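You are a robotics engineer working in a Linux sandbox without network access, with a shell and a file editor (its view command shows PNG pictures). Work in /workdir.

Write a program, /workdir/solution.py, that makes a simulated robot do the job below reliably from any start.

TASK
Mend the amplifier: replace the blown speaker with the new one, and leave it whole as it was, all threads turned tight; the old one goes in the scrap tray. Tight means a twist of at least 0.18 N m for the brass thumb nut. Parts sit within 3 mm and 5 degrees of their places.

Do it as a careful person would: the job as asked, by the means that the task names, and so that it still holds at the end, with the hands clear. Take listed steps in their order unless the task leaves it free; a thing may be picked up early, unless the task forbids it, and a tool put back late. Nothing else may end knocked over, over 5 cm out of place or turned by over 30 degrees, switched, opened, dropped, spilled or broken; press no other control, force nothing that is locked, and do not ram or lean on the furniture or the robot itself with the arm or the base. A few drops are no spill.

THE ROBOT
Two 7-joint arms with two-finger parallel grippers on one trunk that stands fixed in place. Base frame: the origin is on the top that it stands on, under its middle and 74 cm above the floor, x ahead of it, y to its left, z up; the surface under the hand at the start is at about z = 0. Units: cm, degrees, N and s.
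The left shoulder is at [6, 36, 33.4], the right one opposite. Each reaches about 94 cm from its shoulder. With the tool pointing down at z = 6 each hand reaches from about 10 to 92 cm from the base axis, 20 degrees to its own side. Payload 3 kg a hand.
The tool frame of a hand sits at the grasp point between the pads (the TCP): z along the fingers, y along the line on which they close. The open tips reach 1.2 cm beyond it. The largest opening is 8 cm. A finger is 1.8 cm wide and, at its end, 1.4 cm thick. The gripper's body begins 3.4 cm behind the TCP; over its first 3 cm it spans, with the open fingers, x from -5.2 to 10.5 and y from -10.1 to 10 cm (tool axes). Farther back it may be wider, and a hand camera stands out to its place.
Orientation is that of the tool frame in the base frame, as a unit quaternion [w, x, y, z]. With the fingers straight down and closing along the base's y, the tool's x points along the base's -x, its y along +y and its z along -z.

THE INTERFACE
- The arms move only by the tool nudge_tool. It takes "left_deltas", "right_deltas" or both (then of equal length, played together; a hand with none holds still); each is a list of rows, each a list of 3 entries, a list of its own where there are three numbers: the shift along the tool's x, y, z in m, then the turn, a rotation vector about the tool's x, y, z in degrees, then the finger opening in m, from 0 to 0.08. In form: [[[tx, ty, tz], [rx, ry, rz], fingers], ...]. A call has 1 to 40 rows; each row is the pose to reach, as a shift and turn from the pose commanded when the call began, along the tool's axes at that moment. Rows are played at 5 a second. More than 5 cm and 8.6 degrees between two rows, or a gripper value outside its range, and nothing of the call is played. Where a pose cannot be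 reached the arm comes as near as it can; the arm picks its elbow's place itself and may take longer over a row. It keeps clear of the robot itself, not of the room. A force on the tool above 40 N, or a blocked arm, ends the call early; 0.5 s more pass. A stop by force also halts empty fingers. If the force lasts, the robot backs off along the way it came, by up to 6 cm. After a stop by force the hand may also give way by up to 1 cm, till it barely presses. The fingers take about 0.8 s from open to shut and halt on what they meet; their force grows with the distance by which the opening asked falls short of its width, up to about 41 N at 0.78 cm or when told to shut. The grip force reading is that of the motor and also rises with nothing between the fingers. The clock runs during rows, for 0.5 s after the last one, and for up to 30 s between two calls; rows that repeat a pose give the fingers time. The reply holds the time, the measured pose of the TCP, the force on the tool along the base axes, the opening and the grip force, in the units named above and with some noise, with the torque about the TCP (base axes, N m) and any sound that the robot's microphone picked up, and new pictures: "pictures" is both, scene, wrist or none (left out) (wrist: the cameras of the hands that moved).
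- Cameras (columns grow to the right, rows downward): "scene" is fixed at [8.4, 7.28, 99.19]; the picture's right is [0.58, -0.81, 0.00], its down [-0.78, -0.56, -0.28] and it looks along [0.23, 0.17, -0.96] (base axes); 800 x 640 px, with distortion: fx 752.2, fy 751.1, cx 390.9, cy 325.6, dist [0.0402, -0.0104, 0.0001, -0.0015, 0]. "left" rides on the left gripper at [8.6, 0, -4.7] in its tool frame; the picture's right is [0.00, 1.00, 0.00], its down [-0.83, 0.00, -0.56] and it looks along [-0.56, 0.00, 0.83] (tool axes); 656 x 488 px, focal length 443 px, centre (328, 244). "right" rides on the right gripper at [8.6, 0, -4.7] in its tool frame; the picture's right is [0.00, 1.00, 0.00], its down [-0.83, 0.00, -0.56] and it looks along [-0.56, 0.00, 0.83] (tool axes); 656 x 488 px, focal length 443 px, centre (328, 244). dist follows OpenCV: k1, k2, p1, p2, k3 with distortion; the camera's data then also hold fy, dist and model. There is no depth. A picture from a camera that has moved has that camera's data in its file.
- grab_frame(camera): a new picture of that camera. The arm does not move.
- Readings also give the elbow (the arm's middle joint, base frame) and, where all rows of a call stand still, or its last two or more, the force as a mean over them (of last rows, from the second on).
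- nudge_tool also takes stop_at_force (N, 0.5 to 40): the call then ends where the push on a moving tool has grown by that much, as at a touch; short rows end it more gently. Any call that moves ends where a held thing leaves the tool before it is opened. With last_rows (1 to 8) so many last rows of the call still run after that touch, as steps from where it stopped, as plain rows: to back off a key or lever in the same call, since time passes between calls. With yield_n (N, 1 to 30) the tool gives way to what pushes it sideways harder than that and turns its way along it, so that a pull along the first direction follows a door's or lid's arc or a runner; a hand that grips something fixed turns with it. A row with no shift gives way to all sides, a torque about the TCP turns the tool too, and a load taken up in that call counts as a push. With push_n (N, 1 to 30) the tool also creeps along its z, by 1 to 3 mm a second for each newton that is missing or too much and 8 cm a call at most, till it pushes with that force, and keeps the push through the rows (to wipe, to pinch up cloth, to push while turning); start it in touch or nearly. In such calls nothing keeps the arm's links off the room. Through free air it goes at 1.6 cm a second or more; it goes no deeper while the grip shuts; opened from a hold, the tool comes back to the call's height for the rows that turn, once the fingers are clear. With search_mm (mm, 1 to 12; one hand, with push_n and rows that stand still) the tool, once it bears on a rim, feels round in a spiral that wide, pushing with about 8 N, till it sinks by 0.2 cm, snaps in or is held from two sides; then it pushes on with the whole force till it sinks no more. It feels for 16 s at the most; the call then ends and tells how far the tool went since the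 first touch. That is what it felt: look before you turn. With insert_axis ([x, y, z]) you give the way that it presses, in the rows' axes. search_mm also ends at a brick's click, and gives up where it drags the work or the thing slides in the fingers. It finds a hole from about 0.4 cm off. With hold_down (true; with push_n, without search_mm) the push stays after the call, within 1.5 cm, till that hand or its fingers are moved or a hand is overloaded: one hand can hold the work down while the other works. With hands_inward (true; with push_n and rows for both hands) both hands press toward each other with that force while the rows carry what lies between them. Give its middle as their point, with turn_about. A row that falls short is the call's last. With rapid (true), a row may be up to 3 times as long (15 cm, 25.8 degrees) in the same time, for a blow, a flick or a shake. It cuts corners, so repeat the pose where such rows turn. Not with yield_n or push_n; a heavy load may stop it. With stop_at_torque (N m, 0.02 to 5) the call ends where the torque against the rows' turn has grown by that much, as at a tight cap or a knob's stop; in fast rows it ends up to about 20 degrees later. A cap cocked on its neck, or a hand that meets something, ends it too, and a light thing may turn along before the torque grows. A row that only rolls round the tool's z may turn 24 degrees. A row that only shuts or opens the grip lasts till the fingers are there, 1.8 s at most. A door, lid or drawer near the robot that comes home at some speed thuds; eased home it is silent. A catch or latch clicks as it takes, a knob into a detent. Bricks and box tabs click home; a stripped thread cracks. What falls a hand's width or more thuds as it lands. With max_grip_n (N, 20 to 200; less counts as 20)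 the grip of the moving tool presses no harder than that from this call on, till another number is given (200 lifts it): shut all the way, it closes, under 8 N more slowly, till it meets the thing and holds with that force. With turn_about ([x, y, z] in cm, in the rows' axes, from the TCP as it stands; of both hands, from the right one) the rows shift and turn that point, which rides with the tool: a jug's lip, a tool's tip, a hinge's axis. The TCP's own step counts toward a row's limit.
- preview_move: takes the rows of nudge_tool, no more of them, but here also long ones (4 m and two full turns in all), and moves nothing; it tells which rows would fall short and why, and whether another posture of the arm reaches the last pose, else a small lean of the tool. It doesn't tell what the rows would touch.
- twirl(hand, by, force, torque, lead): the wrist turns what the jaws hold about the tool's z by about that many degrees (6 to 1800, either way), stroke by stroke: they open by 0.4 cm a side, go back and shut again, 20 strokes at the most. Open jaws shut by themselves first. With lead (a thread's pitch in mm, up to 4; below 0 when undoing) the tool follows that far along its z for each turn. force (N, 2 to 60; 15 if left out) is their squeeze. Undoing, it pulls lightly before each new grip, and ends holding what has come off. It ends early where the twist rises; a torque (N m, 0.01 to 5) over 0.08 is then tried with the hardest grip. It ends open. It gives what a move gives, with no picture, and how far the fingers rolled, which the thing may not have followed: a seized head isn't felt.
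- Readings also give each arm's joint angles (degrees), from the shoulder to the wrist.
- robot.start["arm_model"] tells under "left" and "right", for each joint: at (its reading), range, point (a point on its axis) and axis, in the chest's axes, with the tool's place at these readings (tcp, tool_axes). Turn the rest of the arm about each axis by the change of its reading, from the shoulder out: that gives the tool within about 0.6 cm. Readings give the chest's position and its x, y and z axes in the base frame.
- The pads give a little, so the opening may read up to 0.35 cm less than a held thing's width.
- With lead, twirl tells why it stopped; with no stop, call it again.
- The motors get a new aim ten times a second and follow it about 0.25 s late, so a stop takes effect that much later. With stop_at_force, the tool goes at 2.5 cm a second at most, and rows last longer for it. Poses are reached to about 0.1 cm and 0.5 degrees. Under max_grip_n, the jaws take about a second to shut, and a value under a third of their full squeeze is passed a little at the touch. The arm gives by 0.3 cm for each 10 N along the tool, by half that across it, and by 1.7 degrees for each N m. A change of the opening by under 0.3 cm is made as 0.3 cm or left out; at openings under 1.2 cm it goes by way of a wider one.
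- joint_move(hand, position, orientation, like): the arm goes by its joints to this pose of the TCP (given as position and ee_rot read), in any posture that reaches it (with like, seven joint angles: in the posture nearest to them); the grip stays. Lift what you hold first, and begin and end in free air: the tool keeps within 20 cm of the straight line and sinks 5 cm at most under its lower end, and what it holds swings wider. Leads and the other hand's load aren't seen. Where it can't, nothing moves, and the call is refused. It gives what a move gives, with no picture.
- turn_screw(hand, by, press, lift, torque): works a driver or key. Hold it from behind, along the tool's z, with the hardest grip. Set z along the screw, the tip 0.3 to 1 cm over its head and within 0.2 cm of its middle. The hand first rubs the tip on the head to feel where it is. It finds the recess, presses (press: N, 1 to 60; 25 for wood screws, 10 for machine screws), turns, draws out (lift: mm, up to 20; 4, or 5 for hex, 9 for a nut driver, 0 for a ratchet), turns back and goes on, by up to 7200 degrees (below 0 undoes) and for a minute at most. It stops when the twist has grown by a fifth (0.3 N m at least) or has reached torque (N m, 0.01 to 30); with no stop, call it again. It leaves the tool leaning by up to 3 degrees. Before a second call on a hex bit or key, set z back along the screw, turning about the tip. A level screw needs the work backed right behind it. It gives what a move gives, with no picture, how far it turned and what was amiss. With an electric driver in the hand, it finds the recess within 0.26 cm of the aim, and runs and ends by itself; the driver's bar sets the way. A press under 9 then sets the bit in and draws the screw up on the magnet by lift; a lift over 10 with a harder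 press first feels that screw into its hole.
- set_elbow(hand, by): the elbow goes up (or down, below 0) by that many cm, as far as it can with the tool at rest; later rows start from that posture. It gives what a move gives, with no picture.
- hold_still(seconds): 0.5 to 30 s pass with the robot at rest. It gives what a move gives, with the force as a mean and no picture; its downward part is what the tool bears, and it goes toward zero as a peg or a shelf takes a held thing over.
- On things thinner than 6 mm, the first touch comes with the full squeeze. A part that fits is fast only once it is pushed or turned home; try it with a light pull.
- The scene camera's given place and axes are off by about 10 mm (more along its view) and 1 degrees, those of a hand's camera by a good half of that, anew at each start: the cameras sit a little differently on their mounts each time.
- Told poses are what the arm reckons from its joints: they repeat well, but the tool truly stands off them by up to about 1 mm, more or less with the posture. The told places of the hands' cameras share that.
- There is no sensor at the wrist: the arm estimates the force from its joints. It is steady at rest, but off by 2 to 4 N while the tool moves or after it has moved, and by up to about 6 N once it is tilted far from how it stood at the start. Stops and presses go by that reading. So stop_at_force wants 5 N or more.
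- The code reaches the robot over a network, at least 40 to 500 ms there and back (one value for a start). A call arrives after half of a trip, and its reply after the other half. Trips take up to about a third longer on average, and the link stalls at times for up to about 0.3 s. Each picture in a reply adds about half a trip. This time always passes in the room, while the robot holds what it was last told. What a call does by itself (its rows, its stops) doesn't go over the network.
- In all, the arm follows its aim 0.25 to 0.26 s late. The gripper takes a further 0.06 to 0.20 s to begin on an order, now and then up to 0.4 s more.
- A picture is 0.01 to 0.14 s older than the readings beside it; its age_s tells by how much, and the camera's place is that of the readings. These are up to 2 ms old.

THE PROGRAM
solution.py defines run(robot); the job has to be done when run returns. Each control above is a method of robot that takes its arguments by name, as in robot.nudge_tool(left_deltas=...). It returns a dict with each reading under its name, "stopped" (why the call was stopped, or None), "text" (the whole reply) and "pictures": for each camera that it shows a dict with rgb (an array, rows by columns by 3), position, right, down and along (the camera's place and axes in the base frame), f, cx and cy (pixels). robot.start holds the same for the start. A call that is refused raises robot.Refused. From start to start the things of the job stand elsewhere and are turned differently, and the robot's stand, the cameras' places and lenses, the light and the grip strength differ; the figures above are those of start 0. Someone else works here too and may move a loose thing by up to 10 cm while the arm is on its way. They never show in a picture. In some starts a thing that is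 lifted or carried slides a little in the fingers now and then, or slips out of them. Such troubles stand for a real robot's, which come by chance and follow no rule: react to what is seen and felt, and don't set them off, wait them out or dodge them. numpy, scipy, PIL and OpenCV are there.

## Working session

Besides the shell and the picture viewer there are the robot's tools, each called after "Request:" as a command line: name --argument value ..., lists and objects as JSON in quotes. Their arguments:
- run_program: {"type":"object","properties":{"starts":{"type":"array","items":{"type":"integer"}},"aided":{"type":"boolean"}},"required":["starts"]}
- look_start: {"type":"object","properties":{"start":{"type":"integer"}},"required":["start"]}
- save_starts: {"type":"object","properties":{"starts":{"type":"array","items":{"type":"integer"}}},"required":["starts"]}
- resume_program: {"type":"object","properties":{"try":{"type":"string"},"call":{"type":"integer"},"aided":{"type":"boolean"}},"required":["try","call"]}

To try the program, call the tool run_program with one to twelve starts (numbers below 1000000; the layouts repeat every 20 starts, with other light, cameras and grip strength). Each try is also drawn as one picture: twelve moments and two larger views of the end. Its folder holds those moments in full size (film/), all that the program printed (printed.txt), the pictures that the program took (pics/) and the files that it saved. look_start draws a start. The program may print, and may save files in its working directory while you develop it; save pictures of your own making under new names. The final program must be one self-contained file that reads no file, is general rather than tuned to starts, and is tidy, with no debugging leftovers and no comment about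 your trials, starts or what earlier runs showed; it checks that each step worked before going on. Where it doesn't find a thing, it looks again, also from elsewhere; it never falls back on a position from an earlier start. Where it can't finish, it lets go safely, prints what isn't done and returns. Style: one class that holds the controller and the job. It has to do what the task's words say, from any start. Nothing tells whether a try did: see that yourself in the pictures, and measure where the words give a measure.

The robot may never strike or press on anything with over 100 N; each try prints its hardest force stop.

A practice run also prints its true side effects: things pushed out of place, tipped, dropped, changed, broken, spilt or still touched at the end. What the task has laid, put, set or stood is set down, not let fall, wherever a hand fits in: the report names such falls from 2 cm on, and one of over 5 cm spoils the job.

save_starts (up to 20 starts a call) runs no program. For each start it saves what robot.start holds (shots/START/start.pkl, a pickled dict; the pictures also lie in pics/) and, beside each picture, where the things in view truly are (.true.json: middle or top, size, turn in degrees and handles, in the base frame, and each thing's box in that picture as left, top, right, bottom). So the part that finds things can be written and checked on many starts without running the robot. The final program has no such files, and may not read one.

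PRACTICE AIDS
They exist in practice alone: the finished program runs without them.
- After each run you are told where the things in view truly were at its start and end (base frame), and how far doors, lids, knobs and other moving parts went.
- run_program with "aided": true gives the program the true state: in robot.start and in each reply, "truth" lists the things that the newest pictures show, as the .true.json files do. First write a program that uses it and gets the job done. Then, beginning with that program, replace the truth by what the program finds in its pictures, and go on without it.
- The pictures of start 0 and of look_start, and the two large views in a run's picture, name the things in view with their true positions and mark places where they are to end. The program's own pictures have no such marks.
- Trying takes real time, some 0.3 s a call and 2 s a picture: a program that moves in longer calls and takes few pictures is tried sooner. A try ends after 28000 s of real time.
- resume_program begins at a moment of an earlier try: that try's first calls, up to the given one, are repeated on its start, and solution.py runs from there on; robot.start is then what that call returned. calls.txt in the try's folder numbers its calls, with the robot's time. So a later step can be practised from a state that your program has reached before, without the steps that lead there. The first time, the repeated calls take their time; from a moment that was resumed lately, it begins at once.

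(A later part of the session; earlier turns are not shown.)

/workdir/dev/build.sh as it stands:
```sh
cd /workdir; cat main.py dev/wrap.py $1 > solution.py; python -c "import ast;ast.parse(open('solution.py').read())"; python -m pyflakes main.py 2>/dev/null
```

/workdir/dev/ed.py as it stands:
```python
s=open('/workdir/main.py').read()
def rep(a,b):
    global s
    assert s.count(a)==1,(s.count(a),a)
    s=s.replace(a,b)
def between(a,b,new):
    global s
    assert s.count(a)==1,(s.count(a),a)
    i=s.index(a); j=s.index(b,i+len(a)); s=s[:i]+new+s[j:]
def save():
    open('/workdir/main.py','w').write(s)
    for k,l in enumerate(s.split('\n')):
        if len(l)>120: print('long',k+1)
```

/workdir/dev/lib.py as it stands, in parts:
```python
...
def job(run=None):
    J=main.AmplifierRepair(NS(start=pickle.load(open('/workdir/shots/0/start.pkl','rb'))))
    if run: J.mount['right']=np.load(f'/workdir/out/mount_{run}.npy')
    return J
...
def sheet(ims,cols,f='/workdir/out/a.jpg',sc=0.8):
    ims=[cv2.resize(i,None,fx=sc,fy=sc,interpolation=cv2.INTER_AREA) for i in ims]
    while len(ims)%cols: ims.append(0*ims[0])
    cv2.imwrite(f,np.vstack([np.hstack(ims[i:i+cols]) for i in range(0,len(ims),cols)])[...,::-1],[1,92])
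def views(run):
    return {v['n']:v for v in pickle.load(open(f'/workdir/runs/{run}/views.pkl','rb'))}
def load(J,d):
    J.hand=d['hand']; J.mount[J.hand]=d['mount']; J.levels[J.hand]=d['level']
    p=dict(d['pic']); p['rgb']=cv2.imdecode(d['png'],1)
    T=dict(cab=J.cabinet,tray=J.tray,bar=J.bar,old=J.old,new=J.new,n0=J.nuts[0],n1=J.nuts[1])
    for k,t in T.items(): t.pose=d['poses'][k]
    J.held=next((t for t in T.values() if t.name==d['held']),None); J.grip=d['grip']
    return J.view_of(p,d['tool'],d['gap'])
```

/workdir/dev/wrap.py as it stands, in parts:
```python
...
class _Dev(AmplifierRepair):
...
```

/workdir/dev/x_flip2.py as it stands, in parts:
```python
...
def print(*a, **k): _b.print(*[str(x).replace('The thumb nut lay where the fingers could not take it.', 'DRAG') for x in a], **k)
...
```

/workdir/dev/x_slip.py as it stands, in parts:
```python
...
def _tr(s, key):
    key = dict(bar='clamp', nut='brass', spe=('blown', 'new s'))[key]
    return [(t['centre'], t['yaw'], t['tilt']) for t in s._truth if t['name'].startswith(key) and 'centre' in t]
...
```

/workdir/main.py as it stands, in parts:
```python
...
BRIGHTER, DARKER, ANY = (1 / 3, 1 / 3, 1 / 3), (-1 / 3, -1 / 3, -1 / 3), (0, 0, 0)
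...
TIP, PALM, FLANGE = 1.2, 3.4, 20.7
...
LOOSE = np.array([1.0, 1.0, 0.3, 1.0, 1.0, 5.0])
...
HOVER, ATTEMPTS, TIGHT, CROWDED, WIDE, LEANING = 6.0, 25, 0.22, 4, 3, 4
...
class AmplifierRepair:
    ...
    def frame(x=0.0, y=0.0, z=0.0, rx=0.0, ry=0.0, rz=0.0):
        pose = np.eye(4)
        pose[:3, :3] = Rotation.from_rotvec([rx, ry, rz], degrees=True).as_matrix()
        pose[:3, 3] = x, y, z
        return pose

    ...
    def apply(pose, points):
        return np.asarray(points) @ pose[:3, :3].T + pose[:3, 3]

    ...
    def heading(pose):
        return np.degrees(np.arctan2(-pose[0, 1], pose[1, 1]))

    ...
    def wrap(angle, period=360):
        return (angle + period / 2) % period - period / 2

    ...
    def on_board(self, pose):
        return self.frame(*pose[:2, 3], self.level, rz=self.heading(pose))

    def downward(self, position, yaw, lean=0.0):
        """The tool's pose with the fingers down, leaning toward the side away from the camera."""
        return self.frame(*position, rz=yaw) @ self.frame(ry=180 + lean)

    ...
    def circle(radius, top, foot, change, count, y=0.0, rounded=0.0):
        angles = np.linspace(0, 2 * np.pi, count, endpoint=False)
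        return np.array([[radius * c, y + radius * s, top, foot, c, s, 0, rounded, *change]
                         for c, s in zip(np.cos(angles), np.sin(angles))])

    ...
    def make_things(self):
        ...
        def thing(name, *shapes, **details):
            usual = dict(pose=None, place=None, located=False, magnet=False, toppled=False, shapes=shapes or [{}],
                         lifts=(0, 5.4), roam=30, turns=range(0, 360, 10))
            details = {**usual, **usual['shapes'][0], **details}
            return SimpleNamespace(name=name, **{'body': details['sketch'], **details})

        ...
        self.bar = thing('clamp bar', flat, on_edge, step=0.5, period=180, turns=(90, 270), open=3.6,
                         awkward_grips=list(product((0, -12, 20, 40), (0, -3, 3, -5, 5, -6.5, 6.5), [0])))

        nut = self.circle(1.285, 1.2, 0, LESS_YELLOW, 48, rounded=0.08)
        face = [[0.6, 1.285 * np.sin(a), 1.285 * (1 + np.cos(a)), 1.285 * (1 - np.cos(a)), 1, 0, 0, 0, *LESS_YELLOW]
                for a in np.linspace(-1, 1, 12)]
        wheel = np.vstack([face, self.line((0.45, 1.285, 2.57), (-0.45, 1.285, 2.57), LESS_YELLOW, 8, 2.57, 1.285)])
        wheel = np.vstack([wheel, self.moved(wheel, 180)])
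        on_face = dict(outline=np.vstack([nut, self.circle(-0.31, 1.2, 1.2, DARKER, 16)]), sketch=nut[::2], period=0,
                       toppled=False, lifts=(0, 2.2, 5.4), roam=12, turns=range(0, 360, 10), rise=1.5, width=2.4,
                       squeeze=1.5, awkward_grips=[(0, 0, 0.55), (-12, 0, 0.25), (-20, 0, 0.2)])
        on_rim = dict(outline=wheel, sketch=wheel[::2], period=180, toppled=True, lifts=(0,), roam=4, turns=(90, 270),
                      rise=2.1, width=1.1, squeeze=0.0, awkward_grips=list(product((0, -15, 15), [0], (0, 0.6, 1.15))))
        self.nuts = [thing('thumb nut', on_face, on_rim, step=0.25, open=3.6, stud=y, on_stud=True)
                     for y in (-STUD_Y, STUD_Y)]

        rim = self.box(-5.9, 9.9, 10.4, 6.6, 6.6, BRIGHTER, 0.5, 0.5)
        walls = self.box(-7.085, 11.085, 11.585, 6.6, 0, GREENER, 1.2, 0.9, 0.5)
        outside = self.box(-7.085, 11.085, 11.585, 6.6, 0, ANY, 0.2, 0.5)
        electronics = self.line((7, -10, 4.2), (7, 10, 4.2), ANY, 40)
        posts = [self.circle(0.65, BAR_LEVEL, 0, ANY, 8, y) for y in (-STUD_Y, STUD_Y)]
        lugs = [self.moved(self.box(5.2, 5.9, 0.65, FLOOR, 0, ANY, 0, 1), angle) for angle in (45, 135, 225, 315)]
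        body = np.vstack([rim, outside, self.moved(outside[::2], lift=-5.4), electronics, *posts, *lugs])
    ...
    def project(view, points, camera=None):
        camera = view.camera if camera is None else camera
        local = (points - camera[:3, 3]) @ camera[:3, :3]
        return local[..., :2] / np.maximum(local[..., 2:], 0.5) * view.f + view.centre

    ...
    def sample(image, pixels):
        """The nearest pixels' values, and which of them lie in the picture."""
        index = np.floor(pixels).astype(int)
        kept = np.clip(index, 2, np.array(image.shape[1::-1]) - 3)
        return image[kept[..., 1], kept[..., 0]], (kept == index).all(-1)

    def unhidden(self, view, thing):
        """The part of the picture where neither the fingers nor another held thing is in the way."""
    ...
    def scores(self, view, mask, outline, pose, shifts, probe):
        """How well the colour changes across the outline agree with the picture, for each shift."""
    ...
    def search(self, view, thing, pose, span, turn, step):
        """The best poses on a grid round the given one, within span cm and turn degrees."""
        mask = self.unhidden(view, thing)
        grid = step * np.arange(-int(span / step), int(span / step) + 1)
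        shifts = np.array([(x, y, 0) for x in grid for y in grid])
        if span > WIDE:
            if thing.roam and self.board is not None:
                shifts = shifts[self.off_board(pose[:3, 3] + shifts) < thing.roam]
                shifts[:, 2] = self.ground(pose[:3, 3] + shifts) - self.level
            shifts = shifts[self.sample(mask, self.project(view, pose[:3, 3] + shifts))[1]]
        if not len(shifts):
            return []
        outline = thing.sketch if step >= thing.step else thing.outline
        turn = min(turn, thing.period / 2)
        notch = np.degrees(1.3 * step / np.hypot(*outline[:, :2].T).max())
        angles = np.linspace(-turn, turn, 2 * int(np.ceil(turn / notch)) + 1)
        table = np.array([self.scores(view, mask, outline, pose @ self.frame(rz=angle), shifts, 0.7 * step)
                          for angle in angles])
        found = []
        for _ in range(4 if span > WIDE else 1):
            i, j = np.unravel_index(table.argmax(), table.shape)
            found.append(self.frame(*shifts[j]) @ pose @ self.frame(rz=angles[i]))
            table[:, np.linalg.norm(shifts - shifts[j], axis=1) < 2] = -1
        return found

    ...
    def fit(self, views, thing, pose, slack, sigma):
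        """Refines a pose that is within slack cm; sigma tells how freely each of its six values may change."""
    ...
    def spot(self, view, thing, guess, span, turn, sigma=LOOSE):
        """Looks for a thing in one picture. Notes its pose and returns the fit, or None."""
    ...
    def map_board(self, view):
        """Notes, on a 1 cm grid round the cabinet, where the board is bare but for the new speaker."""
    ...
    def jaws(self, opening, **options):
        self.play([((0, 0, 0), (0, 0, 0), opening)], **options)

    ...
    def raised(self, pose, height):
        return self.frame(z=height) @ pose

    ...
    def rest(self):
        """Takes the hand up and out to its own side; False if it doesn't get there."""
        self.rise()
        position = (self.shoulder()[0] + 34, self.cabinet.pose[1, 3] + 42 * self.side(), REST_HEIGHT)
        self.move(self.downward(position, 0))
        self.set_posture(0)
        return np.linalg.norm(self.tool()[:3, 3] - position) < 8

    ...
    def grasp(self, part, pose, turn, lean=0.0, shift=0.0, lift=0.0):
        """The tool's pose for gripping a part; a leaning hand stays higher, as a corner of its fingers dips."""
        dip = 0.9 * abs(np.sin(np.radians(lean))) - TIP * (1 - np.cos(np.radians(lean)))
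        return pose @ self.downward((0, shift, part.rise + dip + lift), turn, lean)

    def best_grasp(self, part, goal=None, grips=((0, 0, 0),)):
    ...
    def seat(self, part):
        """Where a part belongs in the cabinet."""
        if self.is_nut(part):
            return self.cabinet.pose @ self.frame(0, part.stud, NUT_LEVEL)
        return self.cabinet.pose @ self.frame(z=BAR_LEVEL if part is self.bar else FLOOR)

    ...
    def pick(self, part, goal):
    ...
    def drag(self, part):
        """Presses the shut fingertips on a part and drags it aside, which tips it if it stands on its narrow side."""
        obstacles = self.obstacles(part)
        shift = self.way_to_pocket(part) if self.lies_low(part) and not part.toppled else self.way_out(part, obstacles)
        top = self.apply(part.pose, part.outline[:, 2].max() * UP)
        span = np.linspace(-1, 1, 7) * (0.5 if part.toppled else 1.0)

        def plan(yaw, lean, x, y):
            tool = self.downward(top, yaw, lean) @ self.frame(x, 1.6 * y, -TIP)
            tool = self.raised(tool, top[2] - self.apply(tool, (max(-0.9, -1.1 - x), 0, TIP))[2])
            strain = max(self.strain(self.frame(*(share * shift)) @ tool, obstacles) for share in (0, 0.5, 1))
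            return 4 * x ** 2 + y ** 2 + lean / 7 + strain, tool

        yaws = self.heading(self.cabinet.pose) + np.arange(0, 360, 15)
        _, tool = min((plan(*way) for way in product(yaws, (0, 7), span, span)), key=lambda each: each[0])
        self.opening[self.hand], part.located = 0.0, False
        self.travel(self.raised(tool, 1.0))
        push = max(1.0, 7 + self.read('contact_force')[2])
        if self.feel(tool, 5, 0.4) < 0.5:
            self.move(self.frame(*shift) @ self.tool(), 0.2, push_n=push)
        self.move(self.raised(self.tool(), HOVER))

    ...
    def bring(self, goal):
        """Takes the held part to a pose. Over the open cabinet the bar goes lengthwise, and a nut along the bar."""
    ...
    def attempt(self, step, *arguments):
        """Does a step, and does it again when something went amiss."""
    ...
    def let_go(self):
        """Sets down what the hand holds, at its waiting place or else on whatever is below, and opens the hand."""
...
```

```bash
cd /workdir/dev; cat > e.py <<'EOF'
from ed import *
rep('''            tool = self.downward(top, yaw, lean) @ self.frame(x, 1.6 * y, -TIP)
            tool = self.raised(tool, top[2] - self.apply(tool, (max(-0.9, -1.1 - x), 0, TIP))[2])
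''', '''            dip = 0.9 * abs(np.sin(np.radians(lean)))
            tool = self.downward(top, yaw) @ self.frame(x, 1.6 * y, -dip, ry=lean) @ self.frame(z=-TIP)
''')
rep("y ** 2 + lean / 7 + strain", "y ** 2 + abs(lean) / 7 + strain")
rep("product(yaws, (0, 7), span, span)", "product(yaws, (0, 7, -7), span, span)")
save()
EOF
python e.py; python t_way.py | head -14
cat > x_nutin.py <<'EOF'

def _fall(s, nut, x, y):
    s.attempt(s.pick, nut, s.seat(nut))
    goal = s.cabinet.pose @ s.frame(x, y, 7.0)
    goal = goal @ s.frame(rz=s.wrap((90 if y < 0 else 90) - s.heading(goal @ np.linalg.inv(s.grip))))
    s.attempt(lambda: (s.pick(nut, s.seat(nut)), s.bring(goal)))
    s._count = 0
    try: s.jaws(nut.squeeze)
    except LookupError: pass
def _mend(s):
    s.attempt(s.survey); s.attempt(s.plan_places)
    rng = np.random.default_rng(int(s.robot.start['right_position'][0] * 100))
    try:
        s.attempt(s.take_off_nut, s.nuts[0])
        s.attempt(s.unscrew, s.nuts[1]); s.attempt(s.put_aside, s.nuts[1])
        s.attempt(s.put_aside, s.bar)
        spots = [(-0.7, -9.0), (0.3, 9.0), (-3.5, -8.3), (-3.5, 8), (3, -8.3), (2.8, 7.5)]
        for k in rng.permutation(6)[:4]:
            nut = s.nuts[0]
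            _fall(s, nut, *spots[k])
            s.attempt(s.open_clamp)
            print('   back', s.robot.n, _tr(s, 'nut'))
    except RuntimeError as e: print(e); s.let_go()
    s.rest()
_Dev.mend = _mend
EOF
cd ..; sh dev/build.sh "dev/x_slip.py dev/x_nutin.py"
```

```text
(-0.7, -9.1)
    to [ 2.4 -9. ] yaw 89 tilt 7 tip [0.   0.33 1.31] ['0.83/0.22', '0.78/0.27', '0.73/0.32'] 3.0s
    to [ 5.2 -5.2] yaw 0 tilt 7 tip [0.   1.6  1.31] ['1.26/0.32', '2.05/1.30', '1.40/0.68'] 3.2s
    grip yaw 170 tilt 0 z 4.15 strain 6.3 0.68/0.28
(-4.5, -9)
    to [-2.2 -9. ] yaw 89 tilt 7 tip [1.6  0.33 1.31] ['0.73/0.32', '0.73/0.32', '0.73/0.32'] 3.2s
    to [ 2.4 -9. ] yaw 89 tilt 7 tip [0.   0.33 1.31] ['0.73/0.32', '0.73/0.32', '0.73/0.32'] 3.2s
    to [ 5.2 -5.2] yaw 0 tilt 7 tip [0.   1.6  1.31] ['1.26/0.32', '2.05/1.30', '1.40/0.68'] 3.1s
    grip yaw 170 tilt 0 z 4.15 strain 6.3 0.68/0.28
(-2.3, -6.2)
    to [-2.2 -9. ] yaw 0 tilt 7 tip [-0.33  1.6   1.31] ['1.49/0.36', '1.45/1.00', '1.40/0.34'] 3.2s
    to [ 2.4 -9. ] yaw 89 tilt 7 tip [0.   0.33 1.31] ['0.73/0.32', '0.73/0.32', '0.73/0.32'] 3.2s
    to [ 5.2 -5.2] yaw 0 tilt 7 tip [0.   1.6  1.31] ['1.26/0.32', '2.05/1.30', '1.40/0.68'] 3.1s
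    grip yaw 170 tilt 0 z 4.15 strain 6.3 0.68/0.28
```

Request:
run_program --starts '[5,23,11]' --aided true

```text
start 5: the program ran to its end; ended at 757 s after 328 calls; force stops 2, the hardest at 40 N; side effects: none; picture: runs/052_start5/film.png
truly, at the start (base frame, cm): new speaker middle [28.2, 42.5, 3.4], turned 151.0 degrees; clamp bar middle [30.0, 19.0, 7.6], turned -90.0 degrees; brass thumb nut middle [30.0, 25.8, 8.6], turned -90.0 degrees; brass thumb nut middle [30.0, 12.2, 8.6], turned -90.0 degrees; blown speaker middle [30.4, 19.0, 4.6], turned -90.0 degrees; scrap tray top [37.0, -3.2, 1.3], turned -90.0 degrees; speaker change leaflet middle [60.2, 22.3, 13.3], turned -88.0 degrees; scrap tray middle [37.0, -3.2, 2.0], turned -90.0 degrees; drum pad set volume knob middle [81.1, -7.0, 8.4], turned to 0.0 degrees (shut 0.0, open 270.0); practice amplifier cabinet middle [32.6, 19.0, 4.9], turned -90.0 degrees; amplifier work board middle [32.0, 19.0, 0.5], turned -90.0 degrees
truly, at the end (base frame, cm): new speaker middle [28.2, 42.5, 3.4], turned 151.0 degrees; clamp bar middle [19.9, -1.8, 1.4], turned -90.0 degrees; brass thumb nut middle [24.1, -8.9, 1.5], turned 118.0 degrees; brass thumb nut middle [35.2, 14.0, 3.3], turned -1.0 degrees; blown speaker middle [30.5, 18.9, 4.6], turned -90.0 degrees; scrap tray top [37.0, -3.2, 1.3], turned -90.0 degrees; yellow pedal lead middle [31.4, -27.3, 0.4]; green pedal lead middle [31.4, -35.7, 0.4]; yellow patch plug middle [20.5, -25.2, 0.7], turned -90.0 degrees; scrap tray middle [37.0, -3.2, 2.0], turned -90.0 degrees; yellow patch plug middle [20.5, -29.4, 0.7], turned -90.0 degrees; green patch plug middle [20.5, -33.6, 0.7], turned -90.0 degrees; green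 patch plug middle [20.5, -37.8, 0.7], turned -90.0 degrees
truly, parts that move: drum pad set volume knob turns from 0 (shut) to 270 (open) degrees: 0 at the start, 0 to 0 on the way, 0 at the end
slip at [26.6 10.7  9.2] landed [([24.1, -8.9, 1.5], 118.0, 0), ([26.7, 10.7, 2.7], -104.0, 0)]
177: The thumb nut lay where the fingers could not take it.
187: The thumb nut lay where the fingers could not take it.
197: The thumb nut lay where the fingers could not take it.
207: The thumb nut lay where the fingers could not take it.
217: The thumb nut lay where the fingers could not take it.
   back 257 [([24.1, -8.9, 1.5], 118.0, 0), ([26.0, -4.9, 1.5], -93.0, 180)]
slip at [29.4 10.   9.3] landed [([24.1, -8.9, 1.5], 118.0, 0), ([29.4, 10.0, 2.7], -22.0, 180)]
279: The thumb nut lay where the fingers could not take it.
289: The thumb nut lay where the fingers could not take it.
305: The thumb nut lay where the fingers could not take it.
324: 324: the thumb nut was not found
cpu 138

start 23: the program ran to its end; ended at 1200 s after 530 calls; force stops 0; side effects: none; picture: runs/052_start23/film.png
truly, at the start (base frame, cm): new speaker middle [39.3, 43.8, 3.4], turned -96.0 degrees; clamp bar middle [30.0, 19.0, 7.6], turned -90.0 degrees; brass thumb nut middle [30.0, 25.8, 8.6], turned -90.0 degrees; brass thumb nut middle [30.0, 12.2, 8.6], turned -90.0 degrees; blown speaker middle [30.4, 19.0, 4.6], turned -90.0 degrees; scrap tray top [37.0, -3.2, 1.3], turned -90.0 degrees; speaker change leaflet middle [60.9, 18.6, 13.3], turned -89.0 degrees; scrap tray middle [37.0, -3.2, 2.0], turned -90.0 degrees; practice amplifier cabinet middle [32.7, 19.0, 4.9], turned -90.0 degrees; drum pad set volume knob middle [81.1, -7.0, 8.4], turned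 to 0.0 degrees (shut 0.0, open 270.0); amplifier work board middle [32.0, 19.0, 0.5], turned -90.0 degrees; blue pedal lead middle [31.4, 65.3, 0.4]; blue patch plug middle [20.5, 63.2, 0.7], turned -90.0 degrees
truly, at the end (base frame, cm): new speaker middle [39.4, 43.9, 3.4], turned -96.0 degrees; clamp bar middle [20.0, -2.0, 1.4], turned -90.0 degrees; brass thumb nut middle [24.0, -9.0, 1.5], turned 117.0 degrees; brass thumb nut middle [25.9, -5.0, 1.5], turned 167.0 degrees; blown speaker middle [30.5, 18.8, 4.6], turned -90.0 degrees; scrap tray top [37.0, -3.2, 1.3], turned -90.0 degrees; blue pedal lead middle [31.4, 65.3, 0.4]; yellow pedal lead middle [31.4, -27.3, 0.4]; green pedal lead middle [31.4, -35.7, 0.4]; red pedal lead middle [31.4, 73.7, 0.4]; blue patch plug middle [20.5, 63.2, 0.7], turned -90.0 degrees; yellow patch plug middle [20.5, -25.2, 0.7], turned -90.0 degrees; scrap tray middle [37.0, -3.2, 2.0], turned -90.0 degrees; blue patch plug middle [20.5, 67.4, 0.7], turned -90.0 degrees; red patch plug middle [20.5, 71.6, 0.7], turned -90.0 degrees; red patch plug middle [20.5, 75.8, 0.7], turned -90.0 degrees
truly, parts that move: drum pad set volume knob turns from 0 (shut) to 270 (open) degrees: 0 at the start, 0 to 0 on the way, 0 at the end
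slip at [26.4 27.1  9.3] landed [([24.0, -9.1, 1.5], 117.0, 0), ([26.4, 27.1, 2.7], -91.0, 0)]
174: The thumb nut lay where the fingers could not take it.
184: The thumb nut lay where the fingers could not take it.
194: The thumb nut lay where the fingers could not take it.
204: The thumb nut lay where the fingers could not take it.
215: The fingers missed the thumb nut.
   back 251 [([24.0, -9.0, 1.5], 117.0, 0), ([25.9, -4.9, 1.5], 96.0, 0)]
slip at [30.2 27.9  9.3] landed [([24.0, -9.0, 1.5], 117.0, 0), ([30.4, 28.0, 2.7], 165.0, 0)]
273: The thumb nut lay where the fingers could not take it.
283: The thumb nut lay where the fingers could not take it.
   back 319 [([24.0, -9.0, 1.5], 117.0, 0), ([25.9, -5.0, 1.5], -4.0, 0)]
slip at [29.2  9.9  9.4] landed [([24.0, -9.0, 1.5], 117.0, 0), ([29.2, 9.9, 2.7], 67.0, 0)]
344: The thumb nut lay where the fingers could not take it.
354: The thumb nut lay where the fingers could not take it.
365: The thumb nut slipped out of the fingers.
   back 401 [([24.0, -9.0, 1.5], 117.0, 0), ([25.9, -5.0, 1.5], -84.0, 0)]
slip at [26.5 10.6  9.2] landed [([24.0, -9.0, 1.5], 117.0, 0), ([26.6, 10.6, 2.7], -13.0, 0)]
423: The thumb nut lay where the fingers could not take it.
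436: The thumb nut lay where the fingers could not take it.
446: The thumb nut lay where the fingers could not take it.
456: The thumb nut lay where the fingers could not take it.
470: The thumb nut lay where the fingers could not take it.
480: The thumb nut lay where the fingers could not take it.
490: The thumb nut lay where the fingers could not take it.
   back 526 [([24.0, -9.0, 1.5], 117.0, 0), ([25.9, -5.0, 1.5], 167.0, 180)]
cpu 151

start 11: the program ran to its end; ended at 728 s after 311 calls; force stops 0; side effects: none; picture: runs/052_start11/film.png
truly, at the start (base frame, cm): new speaker middle [30.0, 42.1, 3.4], turned 152.0 degrees; clamp bar middle [30.0, 19.0, 7.6], turned -90.0 degrees; brass thumb nut middle [30.0, 25.8, 8.6], turned -90.0 degrees; brass thumb nut middle [30.0, 12.2, 8.6], turned -90.0 degrees; blown speaker middle [30.4, 19.0, 4.6], turned -90.0 degrees; scrap tray top [37.0, -3.2, 1.3], turned -90.0 degrees; speaker change leaflet middle [60.0, 18.3, 13.3], turned -94.0 degrees; scrap tray middle [37.0, -3.2, 2.0], turned -90.0 degrees; practice amplifier cabinet middle [32.7, 19.0, 4.9], turned -90.0 degrees; amplifier work board middle [32.0, 19.0, 0.5], turned -90.0 degrees; blue pedal lead middle [31.4, 65.3, 0.4]; drum pad set power switch middle [80.6, -22.0, 9.0], turned to -0.0 degrees (shut 0.0, open 36.0); blue patch plug middle [20.5, 63.2, 0.7], turned -90.0 degrees; red pedal lead middle [31.4, 73.7, 0.4]; drum pad set middle [93.0, -3.0, 4.8], turned -90.0 degrees
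truly, at the end (base frame, cm): new speaker middle [30.0, 42.1, 3.4], turned 152.0 degrees; clamp bar middle [20.3, -1.1, 1.4], turned -90.0 degrees; brass thumb nut middle [24.4, -8.1, 1.5], turned 88.0 degrees; brass thumb nut middle [33.7, 26.9, 3.3], turned 22.0 degrees; blown speaker middle [30.5, 18.9, 4.6], turned -90.0 degrees; scrap tray top [37.0, -3.2, 1.3], turned -90.0 degrees; blue pedal lead middle [31.4, 65.3, 0.4]; yellow pedal lead middle [31.4, -27.3, 0.4]; green pedal lead middle [31.4, -35.7, 0.4]; red pedal lead middle [31.4, 73.7, 0.4]; blue patch plug middle [20.5, 63.2, 0.7], turned -90.0 degrees; yellow patch plug middle [20.5, -25.2, 0.7], turned -90.0 degrees; scrap tray middle [37.0, -3.2, 2.0], turned -90.0 degrees; yellow patch plug middle [20.5, -29.4, 0.7], turned -90.0 degrees
truly, parts that move: drum pad set power switch turns from 0 (shut) to 36 (open) degrees: -0 at the start, -0 to -0 on the way, -0 at the end
slip at [33.1 10.6  9.3] landed [([24.4, -8.1, 1.5], 88.0, 0), ([33.1, 11.0, 2.7], -93.0, 0)]
175: The thumb nut lay where the fingers could not take it.
   back 211 [([24.4, -8.1, 1.5], 88.0, 0), ([26.3, -4.1, 1.5], -57.0, 0)]
slip at [26.4 26.8  9.2] landed [([24.4, -8.1, 1.5], 88.0, 0), ([26.4, 26.8, 2.7], 14.0, 0)]
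233: The thumb nut lay where the fingers could not take it.
243: The thumb nut lay where the fingers could not take it.
253: The thumb nut lay where the fingers could not take it.
263: The thumb nut lay where the fingers could not take it.
273: The thumb nut lay where the fingers could not take it.
287: The thumb nut lay where the fingers could not take it.
306: 306: the thumb nut was not found
cpu 131
```

```bash
cd /workdir; cat > dev/t_dr.py <<'EOF'
import sys,re,ast
for run,a,b in [x.split(':') for x in sys.argv[1:]]:
    n=0; last=None; print(run)
    for l in open(f'/workdir/runs/{run}/log.txt'):
        m=re.match(r'(\d+) ',l)
        if m: n=int(m.group(1))
        if not int(a)<=n<=int(b): continue
        if '# truth' in l:
            t=[x[1:] for x in ast.literal_eval(l.split('truth ')[1]) if x[0].startswith('brass') and x[1][1]>7]
            if t and t!=last: print('   true',[(round(c[0]-30,1),round(c[1]-19,1),c[2],tl) for c,y,tl in t]); last=t
        elif '# spot thumb nut True' in l: print('   ',l[24:70].split("['")[0])
        elif m and ("push_n" in l or "'stop_at_force': 5" in l):
            p=[float(v) for v in re.search(r'p=\[([^]]*)\]',l).group(1).split(',')]
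            print(n,'push' if 'push_n' in l else 'feel',round(p[0]-30,2),round(p[1]-19,2),p[2],re.search(r'F=\[[^]]*\]',l).group(0),'STOP' if 'stopped' in l else '')
EOF
python dev/t_dr.py 052_start5:165:306 052_start11:222:290 052_start23:412:495
```

```text
052_start5
   true [(-3.3, -8.3, 2.7, 0)]
     [26.65 10.72  2.16][  -0.    -0.  -109.9] 
175 feel -3.37 -6.67 4.63 F=[-2.9, -2.0, 1.6] STOP
176 push -2.2 -7.31 4.61 F=[-7.1, -3.1, 7.7] 
   true [(-2.7, -8.4, 2.7, 0)]
     [27.25 10.64  2.16][   0.    -0.  -109.9] 
185 feel -2.73 -8.48 4.65 F=[-1.8, -2.0, 0.9] STOP
186 push 2.42 -9.0 4.56 F=[-3.7, 0.6, 2.3] 
   true [(0.0, -8.8, 2.7, 0)]
     [30.04 10.24  2.05][   0.     0.1 -109.9] 
195 feel 0.09 -8.56 4.62 F=[-3.0, -3.8, 3.1] STOP
196 push 2.35 -8.82 4.61 F=[-6.9, -2.2, 9.2] 
   true [(2.0, -8.9, 2.7, 0)]
     [32.   10.1   2.05][  -0.1   -0.1 -109.9] 
205 feel 2.17 -7.22 4.64 F=[-1.8, -2.3, 0.3] STOP
206 push 4.5 -4.6 4.22 F=[-1.6, -2.2, -1.6] STOP
   true [(3.9, -7.1, 3.3, 90)]
     [33.88 11.97  1.98][   0.     0.7 -100.2] 
215 feel 3.89 -6.95 5.79 F=[-1.1, -0.7, 0.9] STOP
216 push 5.32 -5.44 6.08 F=[-1.1, -1.0, 8.4] 
   true [(4.4, -5.4, 3.1, 159)]
     [34.38 13.87  1.89][  -0.1    0.2 -100.2] 
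     [25.73 -4.95  0.97][ -0.3  -0.1 109.9] 
     [25.74 -4.98  0.97][ -0.2  -0.1 109.9] 
     [25.98 -4.98  0.94][ -0.3  -0.1 109.9] 
     [25.98 -4.98  0.96][ -0.2   0.  109.9] 
   true [(-0.6, -9.0, 2.7, 180)]
     [29.42 10.03  2.16][   0.    -0.  -179.8] 
277 feel -0.53 -8.77 4.63 F=[-1.8, -2.4, 0.9] STOP
278 push 2.44 -8.71 4.63 F=[-5.1, -1.4, 8.9] 
   true [(2.1, -8.9, 2.7, 180)]
     [32.1  10.16  1.95][   0.1   -0.  -179.8] 
287 feel 2.3 -7.24 4.64 F=[-1.3, -2.6, 1.0] STOP
288 push 4.94 -4.22 4.2 F=[-0.6, -1.2, -0.9] STOP
   true [(4.8, -6.7, 3.3, 90)]
     [34.74 12.31  2.01][-0.   0.  88.1] 
303 feel 4.79 -6.72 5.8 F=[-0.7, -1.8, -0.1] STOP
304 push 5.45 -4.9 5.76 F=[-2.7, -4.8, 6.5] 
052_start11
   true [(-3.6, 7.8, 2.7, 0)]
     [26.37 26.77  1.93][-0.   0.   0.2] 
231 feel -3.63 6.16 4.59 F=[-1.8, -1.1, 1.5] STOP
232 push -2.4 7.06 4.59 F=[-4.4, -3.5, 8.7] 
   true [(-2.8, 8.4, 2.7, 0)]
     [27.15 27.3   1.84][-0.  -0.1  0.2] 
241 feel -2.27 8.41 4.61 F=[1.1, 1.1, 3.1] STOP
242 push 2.85 8.85 4.6 F=[-6.2, -5.4, 10.1] 
   true [(1.4, 9.0, 2.7, 0)]
     [31.24 28.07  1.7 ][-0.1 -0.   0.3] 
251 feel 2.92 9.05 4.49 F=[-0.5, -1.9, 2.4] STOP
252 push 3.81 8.98 4.5 F=[-4.6, 2.6, 7.1] 
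   true [(2.2, 8.8, 2.7, 0)]
     [32.22 27.81  2.01][ 0.  -0.   0.3] 
261 feel 2.44 7.22 4.61 F=[-0.9, -1.4, 1.9] STOP
262 push 5.25 3.72 4.12 F=[-2.3, 3.9, 5.7] 
   true [(3.7, 7.5, 2.7, 0)]
     [33.73 26.49  1.94][ 0.  -0.   0.3] 
271 feel 3.93 6.49 4.62 F=[-0.5, -1.7, 2.8] STOP
272 push 5.28 4.1 4.21 F=[0.1, -0.6, 2.6] 
   true [(4.5, 6.2, 3.3, 90)]
     [34.46 25.07  1.89][ -0.    0.2 -65.1] 
285 feel 4.68 5.31 5.77 F=[-0.3, -0.9, 6.4] 
286 push 4.06 7.12 5.73 F=[1.9, -4.9, 9.3] 
   true [(3.7, 7.9, 3.3, 90)]
052_start23
   true [(-3.4, -8.4, 2.7, 0)]
     [26.52 10.62  2.07][-0.   0.  -9.8] 
421 feel -3.59 -6.65 4.59 F=[1.1, 1.0, 3.0] STOP
422 push -2.38 -7.3 4.59 F=[-3.1, 1.6, 6.2] 
   true [(-2.8, -8.5, 2.7, 0)]
     [27.14 10.47  2.07][-0.  -0.  -9.8] 
434 feel -2.86 -8.65 4.61 F=[0.4, -0.1, 2.8] STOP
435 push 2.3 -9.13 4.6 F=[-4.1, -0.4, 8.9] 
   true [(1.2, -8.9, 2.7, 0)]
     [31.25  9.98  1.89][-0.2 -0.2 -9.8] 
444 feel 1.23 -8.84 4.6 F=[-0.4, -0.7, 2.2] STOP
445 push 2.26 -8.88 4.59 F=[-4.2, 1.6, 7.4] 
   true [(2.0, -8.9, 2.7, 0)]
     [31.99 10.06  2.04][-0.  -0.  -9.8] 
454 feel 2.18 -7.35 4.57 F=[1.0, 1.6, 1.8] STOP
455 push 5.18 -3.91 4.09 F=[-0.8, -4.7, 6.6] 
   true [(4.3, -6.3, 3.3, 90)]
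     [34.34 12.72  1.96][-0.  -0.4 74.3] 
468 feel 4.53 -5.41 5.74 F=[1.3, 0.1, 3.4] 
469 push 3.81 -7.0 5.73 F=[4.2, 5.5, 8.2] 
   true [(3.6, -7.9, 3.3, 90)]
     [33.49 11.03  2.06][ 0.   0.5 75.6] 
478 feel 3.69 -7.19 5.76 F=[0.8, 1.2, 3.3] STOP
479 push 4.31 -5.4 5.35 F=[0.3, 0.8, 1.2] 
   true [(3.8, -7.5, 2.7, 180)]
     [33.75 11.44  1.97][-0.   0.  75.6] 
488 feel 3.57 -6.99 4.6 F=[1.5, -0.8, 1.5] STOP
489 push 4.97 -4.85 4.59 F=[-1.9, -2.6, 7.0] 
   true [(4.9, -5.8, 2.7, 180)]
     [34.88 13.16  1.92][-0.  -0.1 75.6] 
```

```bash
cd /workdir/dev; python - <<'EOF'
from lib import *
J=job(); ims=[]
for run,n,p in (('052_start5',305,(35.2,14,3.3)),('052_start11',287,(33.7,26.9,3.3))):
    V=views(run)
    for k in [m for m in V if m>n][:9][::2][:4]:
        v=load(J,V[k]); x,y=J.project(v,np.array(p)).astype(int); im=cv2.copyMakeBorder(np.clip(v.image,0,255).astype(np.uint8),200,200,200,200,0)
        ims.append(cv2.resize(im[y+150:y+250,x+150:x+250],None,fx=3,fy=3,interpolation=cv2.INTER_CUBIC))
sheet(ims,4,sc=1)
EOF
```

```text
(no output)
```

View /workdir/out/a.jpg

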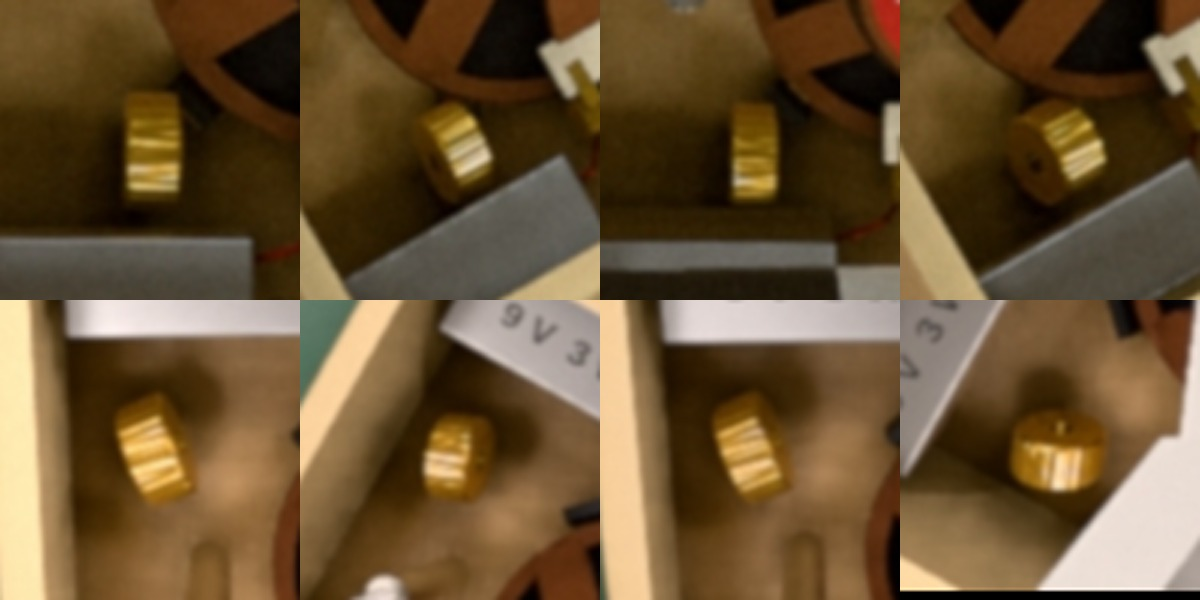

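```bash
cd /workdir/dev; cat > t_rim.py <<'EOF'
from lib import *
from main import *
J=job()
for run,n,p,yaw in (('052_start5',305,(35.2,14,2.1),-91),('052_start11',287,(33.7,26.9,2.1),-68)):
    V=views(run)
    for k in [m for m in V if m>n][:9]:
        v=load(J,V[k]); nut=J.nuts[0]; vars(nut).update(nut.shapes[1]); best=None
        for a in range(0,180,30):
            pose=J.search(v,nut,J.frame(*p,rz=a),0.5,15,0.1)[0]; f=J.fit([v],nut,pose,0.12,LOOSE)
            if best is None or f.share>best.share: best=f
        pose=best.pose
        patch=J.circle(0.45,1.3,0,ANY,24); c=J.sample(v.log,J.project(v,J.apply(pose,patch[:,:3])))[0]; d=c[:,:2]-c[:,1:]
        sc=J.scores(v,J.unhidden(v,nut),nut.sketch,pose,np.zeros((1,3)),0.175)
        J.board=None; g=J.frame(*p); r=J.search(v,nut,g,14,180,0.25)
        print(run[4:],k,'share %.2f'%best.share,pose[:3,3].round(1),round(J.heading(pose)),'red,yellow',np.median(d,0).round(2),'y75 %.2f'%np.percentile(d[:,1],75),'score',sc.round(2),'rank',[round(float(np.linalg.norm((q-pose)[:2,3])),1) for q in r])
EOF
python t_rim.py; grep -A3 "^307 \|^309 " ../runs/052_start5/log.txt | grep spot | cut -c1-250
```

```text
start5 308 share 1.00 [35.1 14.   1.9] 89 red,yellow [0.24 1.09] y75 1.31 score [0.53] rank [7.1, 0.9, 10.2, 5.6]
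start5 310 share 0.47 [35.2 13.9  2.1] 104 red,yellow [0.25 1.18] y75 1.53 score [0.6] rank [0.1, 10.9, 2.6, 4.4]
start5 312 share 0.82 [35.3 14.   2.1] 86 red,yellow [0.17 0.66] y75 1.00 score [0.5] rank [7.5, 2.3, 4.9, 9.8]
start5 314 share 0.57 [35.  13.9  2. ] 80 red,yellow [0.26 1.49] y75 1.53 score [0.53] rank [0.2, 10.8, 7.1, 10.2]
start5 316 share 1.00 [35.2 14.1  2. ] 90 red,yellow [0.25 1.24] y75 1.33 score [0.47] rank [0.7, 7.2, 10.5, 10.8]
start5 318 share 0.95 [35.1 14.1  2.1] 83 red,yellow [0.29 1.15] y75 1.28 score [0.5] rank [10.7, 5.3, 10.3, 5.1]
start5 320 share 0.82 [35.2 14.1  2. ] 89 red,yellow [0.27 1.01] y75 1.10 score [0.35] rank [7.1, 2.6, 4.6, 9.6]
start5 322 share 0.85 [35.1 14.1  1.8] 89 red,yellow [0.24 1.23] y75 1.46 score [0.61] rank [7.0, 0.1, 5.6, 5.1]
start5 324 share 0.93 [35.1 14.   2.2] 89 red,yellow [0.28 1.42] y75 1.60 score [0.85] rank [0.1, 10.3, 7.1, 10.8]
start11 290 share 0.95 [33.8 26.8  2. ] 114 red,yellow [0.22 0.58] y75 0.74 score [0.51] rank [8.3, 2.0, 5.6, 1.8]
start11 292 share 1.00 [33.9 26.7  2.1] 105 red,yellow [0.24 0.64] y75 0.70 score [0.19] rank [8.2, 1.9, 8.4, 11.4]
start11 294 share 0.95 [33.7 26.6  2. ] 109 red,yellow [0.27 0.71] y75 0.95 score [0.56] rank [8.7, 2.0, 13.3, 5.6]
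start11 296 share 0.95 [33.8 26.8  2. ] 114 red,yellow [0.24 0.61] y75 0.68 score [0.2] rank [8.4, 7.3, 2.2, 1.9]
start11 298 share 0.95 [33.8 26.9  2.1] 111 red,yellow [0.24 0.58] y75 0.64 score [0.43] rank [8.4, 5.6, 1.9, 1.9]
start11 300 share 0.90 [33.9 26.8  2. ] 113 red,yellow [0.25 0.65] y75 0.80 score [0.54] rank [5.5, 0.1, 5.9, 2.0]
start11 302 share 0.67 [33.6 26.7  2.1] 120 red,yellow [0.29 0.71] y75 1.22 score [0.19] rank [8.7, 2.2, 7.3, 12.7]
start11 304 share 0.88 [33.7 26.9  2.1] 110 red,yellow [0.24 0.62] y75 0.80 score [0.34] rank [7.2, 8.1, 8.3, 2.3]
start11 306 share 1.00 [33.6 26.9  2.1] 110 red,yellow [0.26 0.74] y75 0.79 score [0.41] rank [7.3, 12.5, 13.4, 9.2]
   # spot thumb nut False [34.49 12.32  0.84][-0.  -0.  88.1] ['1.00/64', '0.17/64', '0.33/64', '0.14/64', '0.39/64', '0.15/46', '0.16/64', '0.08/64', '0.23/64', '0.27/64', '0.11/64', '0.13/46', '0.02/64']
   # spot thumb nut False [42.75 22.34  0.84][ 0.   0.  88.1] ['0.31/64', '0.55/22', '0.17/64', '0.38/45', '0.31/64', '0.52/21', '0.14/64', '0.48/27', '0.47/64', '0.30/64', '0.55/20', '0.34/64', '0.03/64']
```

```bash
cd /workdir/dev; cat > e.py <<'EOF'
from ed import *
rep("for _ in range(4 if span > WIDE else 1):", "for _ in range(thing.candidates if span > WIDE else 1):")
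rep("table[:, np.linalg.norm(shifts - shifts[j], axis=1) < 2] = -1", "table[:, np.linalg.norm(shifts - shifts[j], axis=1) < min(2, 4 * thing.step)] = -1")
rep("lifts=(0, 5.4), roam=30, turns=range(0, 360, 10))", "lifts=(0, 5.4), roam=30, candidates=4, turns=range(0, 360, 10))")
rep('''        self.nuts = [thing('thumb nut', on_face, on_rim, step=0.25, open=3.6, stud=y, on_stud=True)''',
    '''        self.nuts = [thing('thumb nut', on_face, on_rim, step=0.25, stud=y, on_stud=True)''')
between('''        on_face = dict(''', '''        self.nuts = ''', '''        on_face = dict(outline=np.vstack([nut, self.circle(-0.31, 1.2, 1.2, DARKER, 16)]), sketch=nut[::2], period=0,
                       toppled=False, lifts=(0, 2.2, 5.4), roam=12, candidates=4, turns=range(0, 360, 10), rise=1.5,
                       width=2.4, open=3.6, squeeze=1.5, awkward_grips=[(0, 0, 0.55), (-12, 0, 0.25), (-20, 0, 0.2)])
        on_rim = dict(outline=wheel, sketch=wheel[::2], period=180, toppled=True, lifts=(0,), roam=4, candidates=24,
                      turns=(90, 270), rise=2.1, width=1.1, open=2.6, squeeze=0.0,
                      awkward_grips=list(product((0, -15, 15), [0], (0, 0.6, 1.15))))
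''')
save()
EOF
python e.py; cat > t_rim2.py <<'EOF'
from lib import *
from main import *
J=job()
V=views('052_start5'); v=load(J,V[sorted(V)[9]]); 
for k in sorted(V)[5:12]:
    v=load(J,V[k])
    if np.linalg.norm(v.camera[:3,3]-J.cabinet.pose[:3,3])>48 and J.new.pose is not None: break
J.new.pose=J.frame(28.2,42.5,0.9); J.map_board(v)
for run,n,p in (('052_start5',305,(35.2,14,2.1)),('052_start11',287,(33.7,26.9,2.1))):
    V=views(run); out=[]
    for k in [m for m in V if m>n][:9]:
        v=load(J,V[k]); nut=J.nuts[0]; vars(nut).update(nut.shapes[1]); g=J.on_board(nut.pose); t=time.time()
        r=J.search(v,nut,g,30,180,0.25); rank=[i for i,q in enumerate(r) if np.linalg.norm(q[:2,3]-p[:2])<0.6]; t1=time.time()-t
        f=J.spot(v,nut,g,30,180)
        out.append('%s %s %.1f/%.1fs'%(rank[:1],f and '%.2f@%.1f'%(f.share,np.linalg.norm(nut.pose[:2,3]-p[:2])),t1,time.time()-t-t1))
    print(run,' | '.join(out))
EOF
python t_rim2.py
```

```text
052_start5 [] None 0.7/1.6s | [] None 0.5/1.0s | [] None 0.9/1.9s | [] None 1.0/1.7s | [] None 1.0/1.8s | [] None 0.2/0.8s | [] None 1.0/1.9s | [] None 0.4/1.2s | [] None 0.6/1.4s
052_start11 [] None 0.5/1.5s | [] None 0.0/0.1s | [] None 0.3/0.6s | [] None 0.5/1.3s | [] None 0.6/1.6s | [] None 0.0/0.0s | [] None 0.6/1.5s | [] None 0.2/0.8s | [] None 0.6/1.4s
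```

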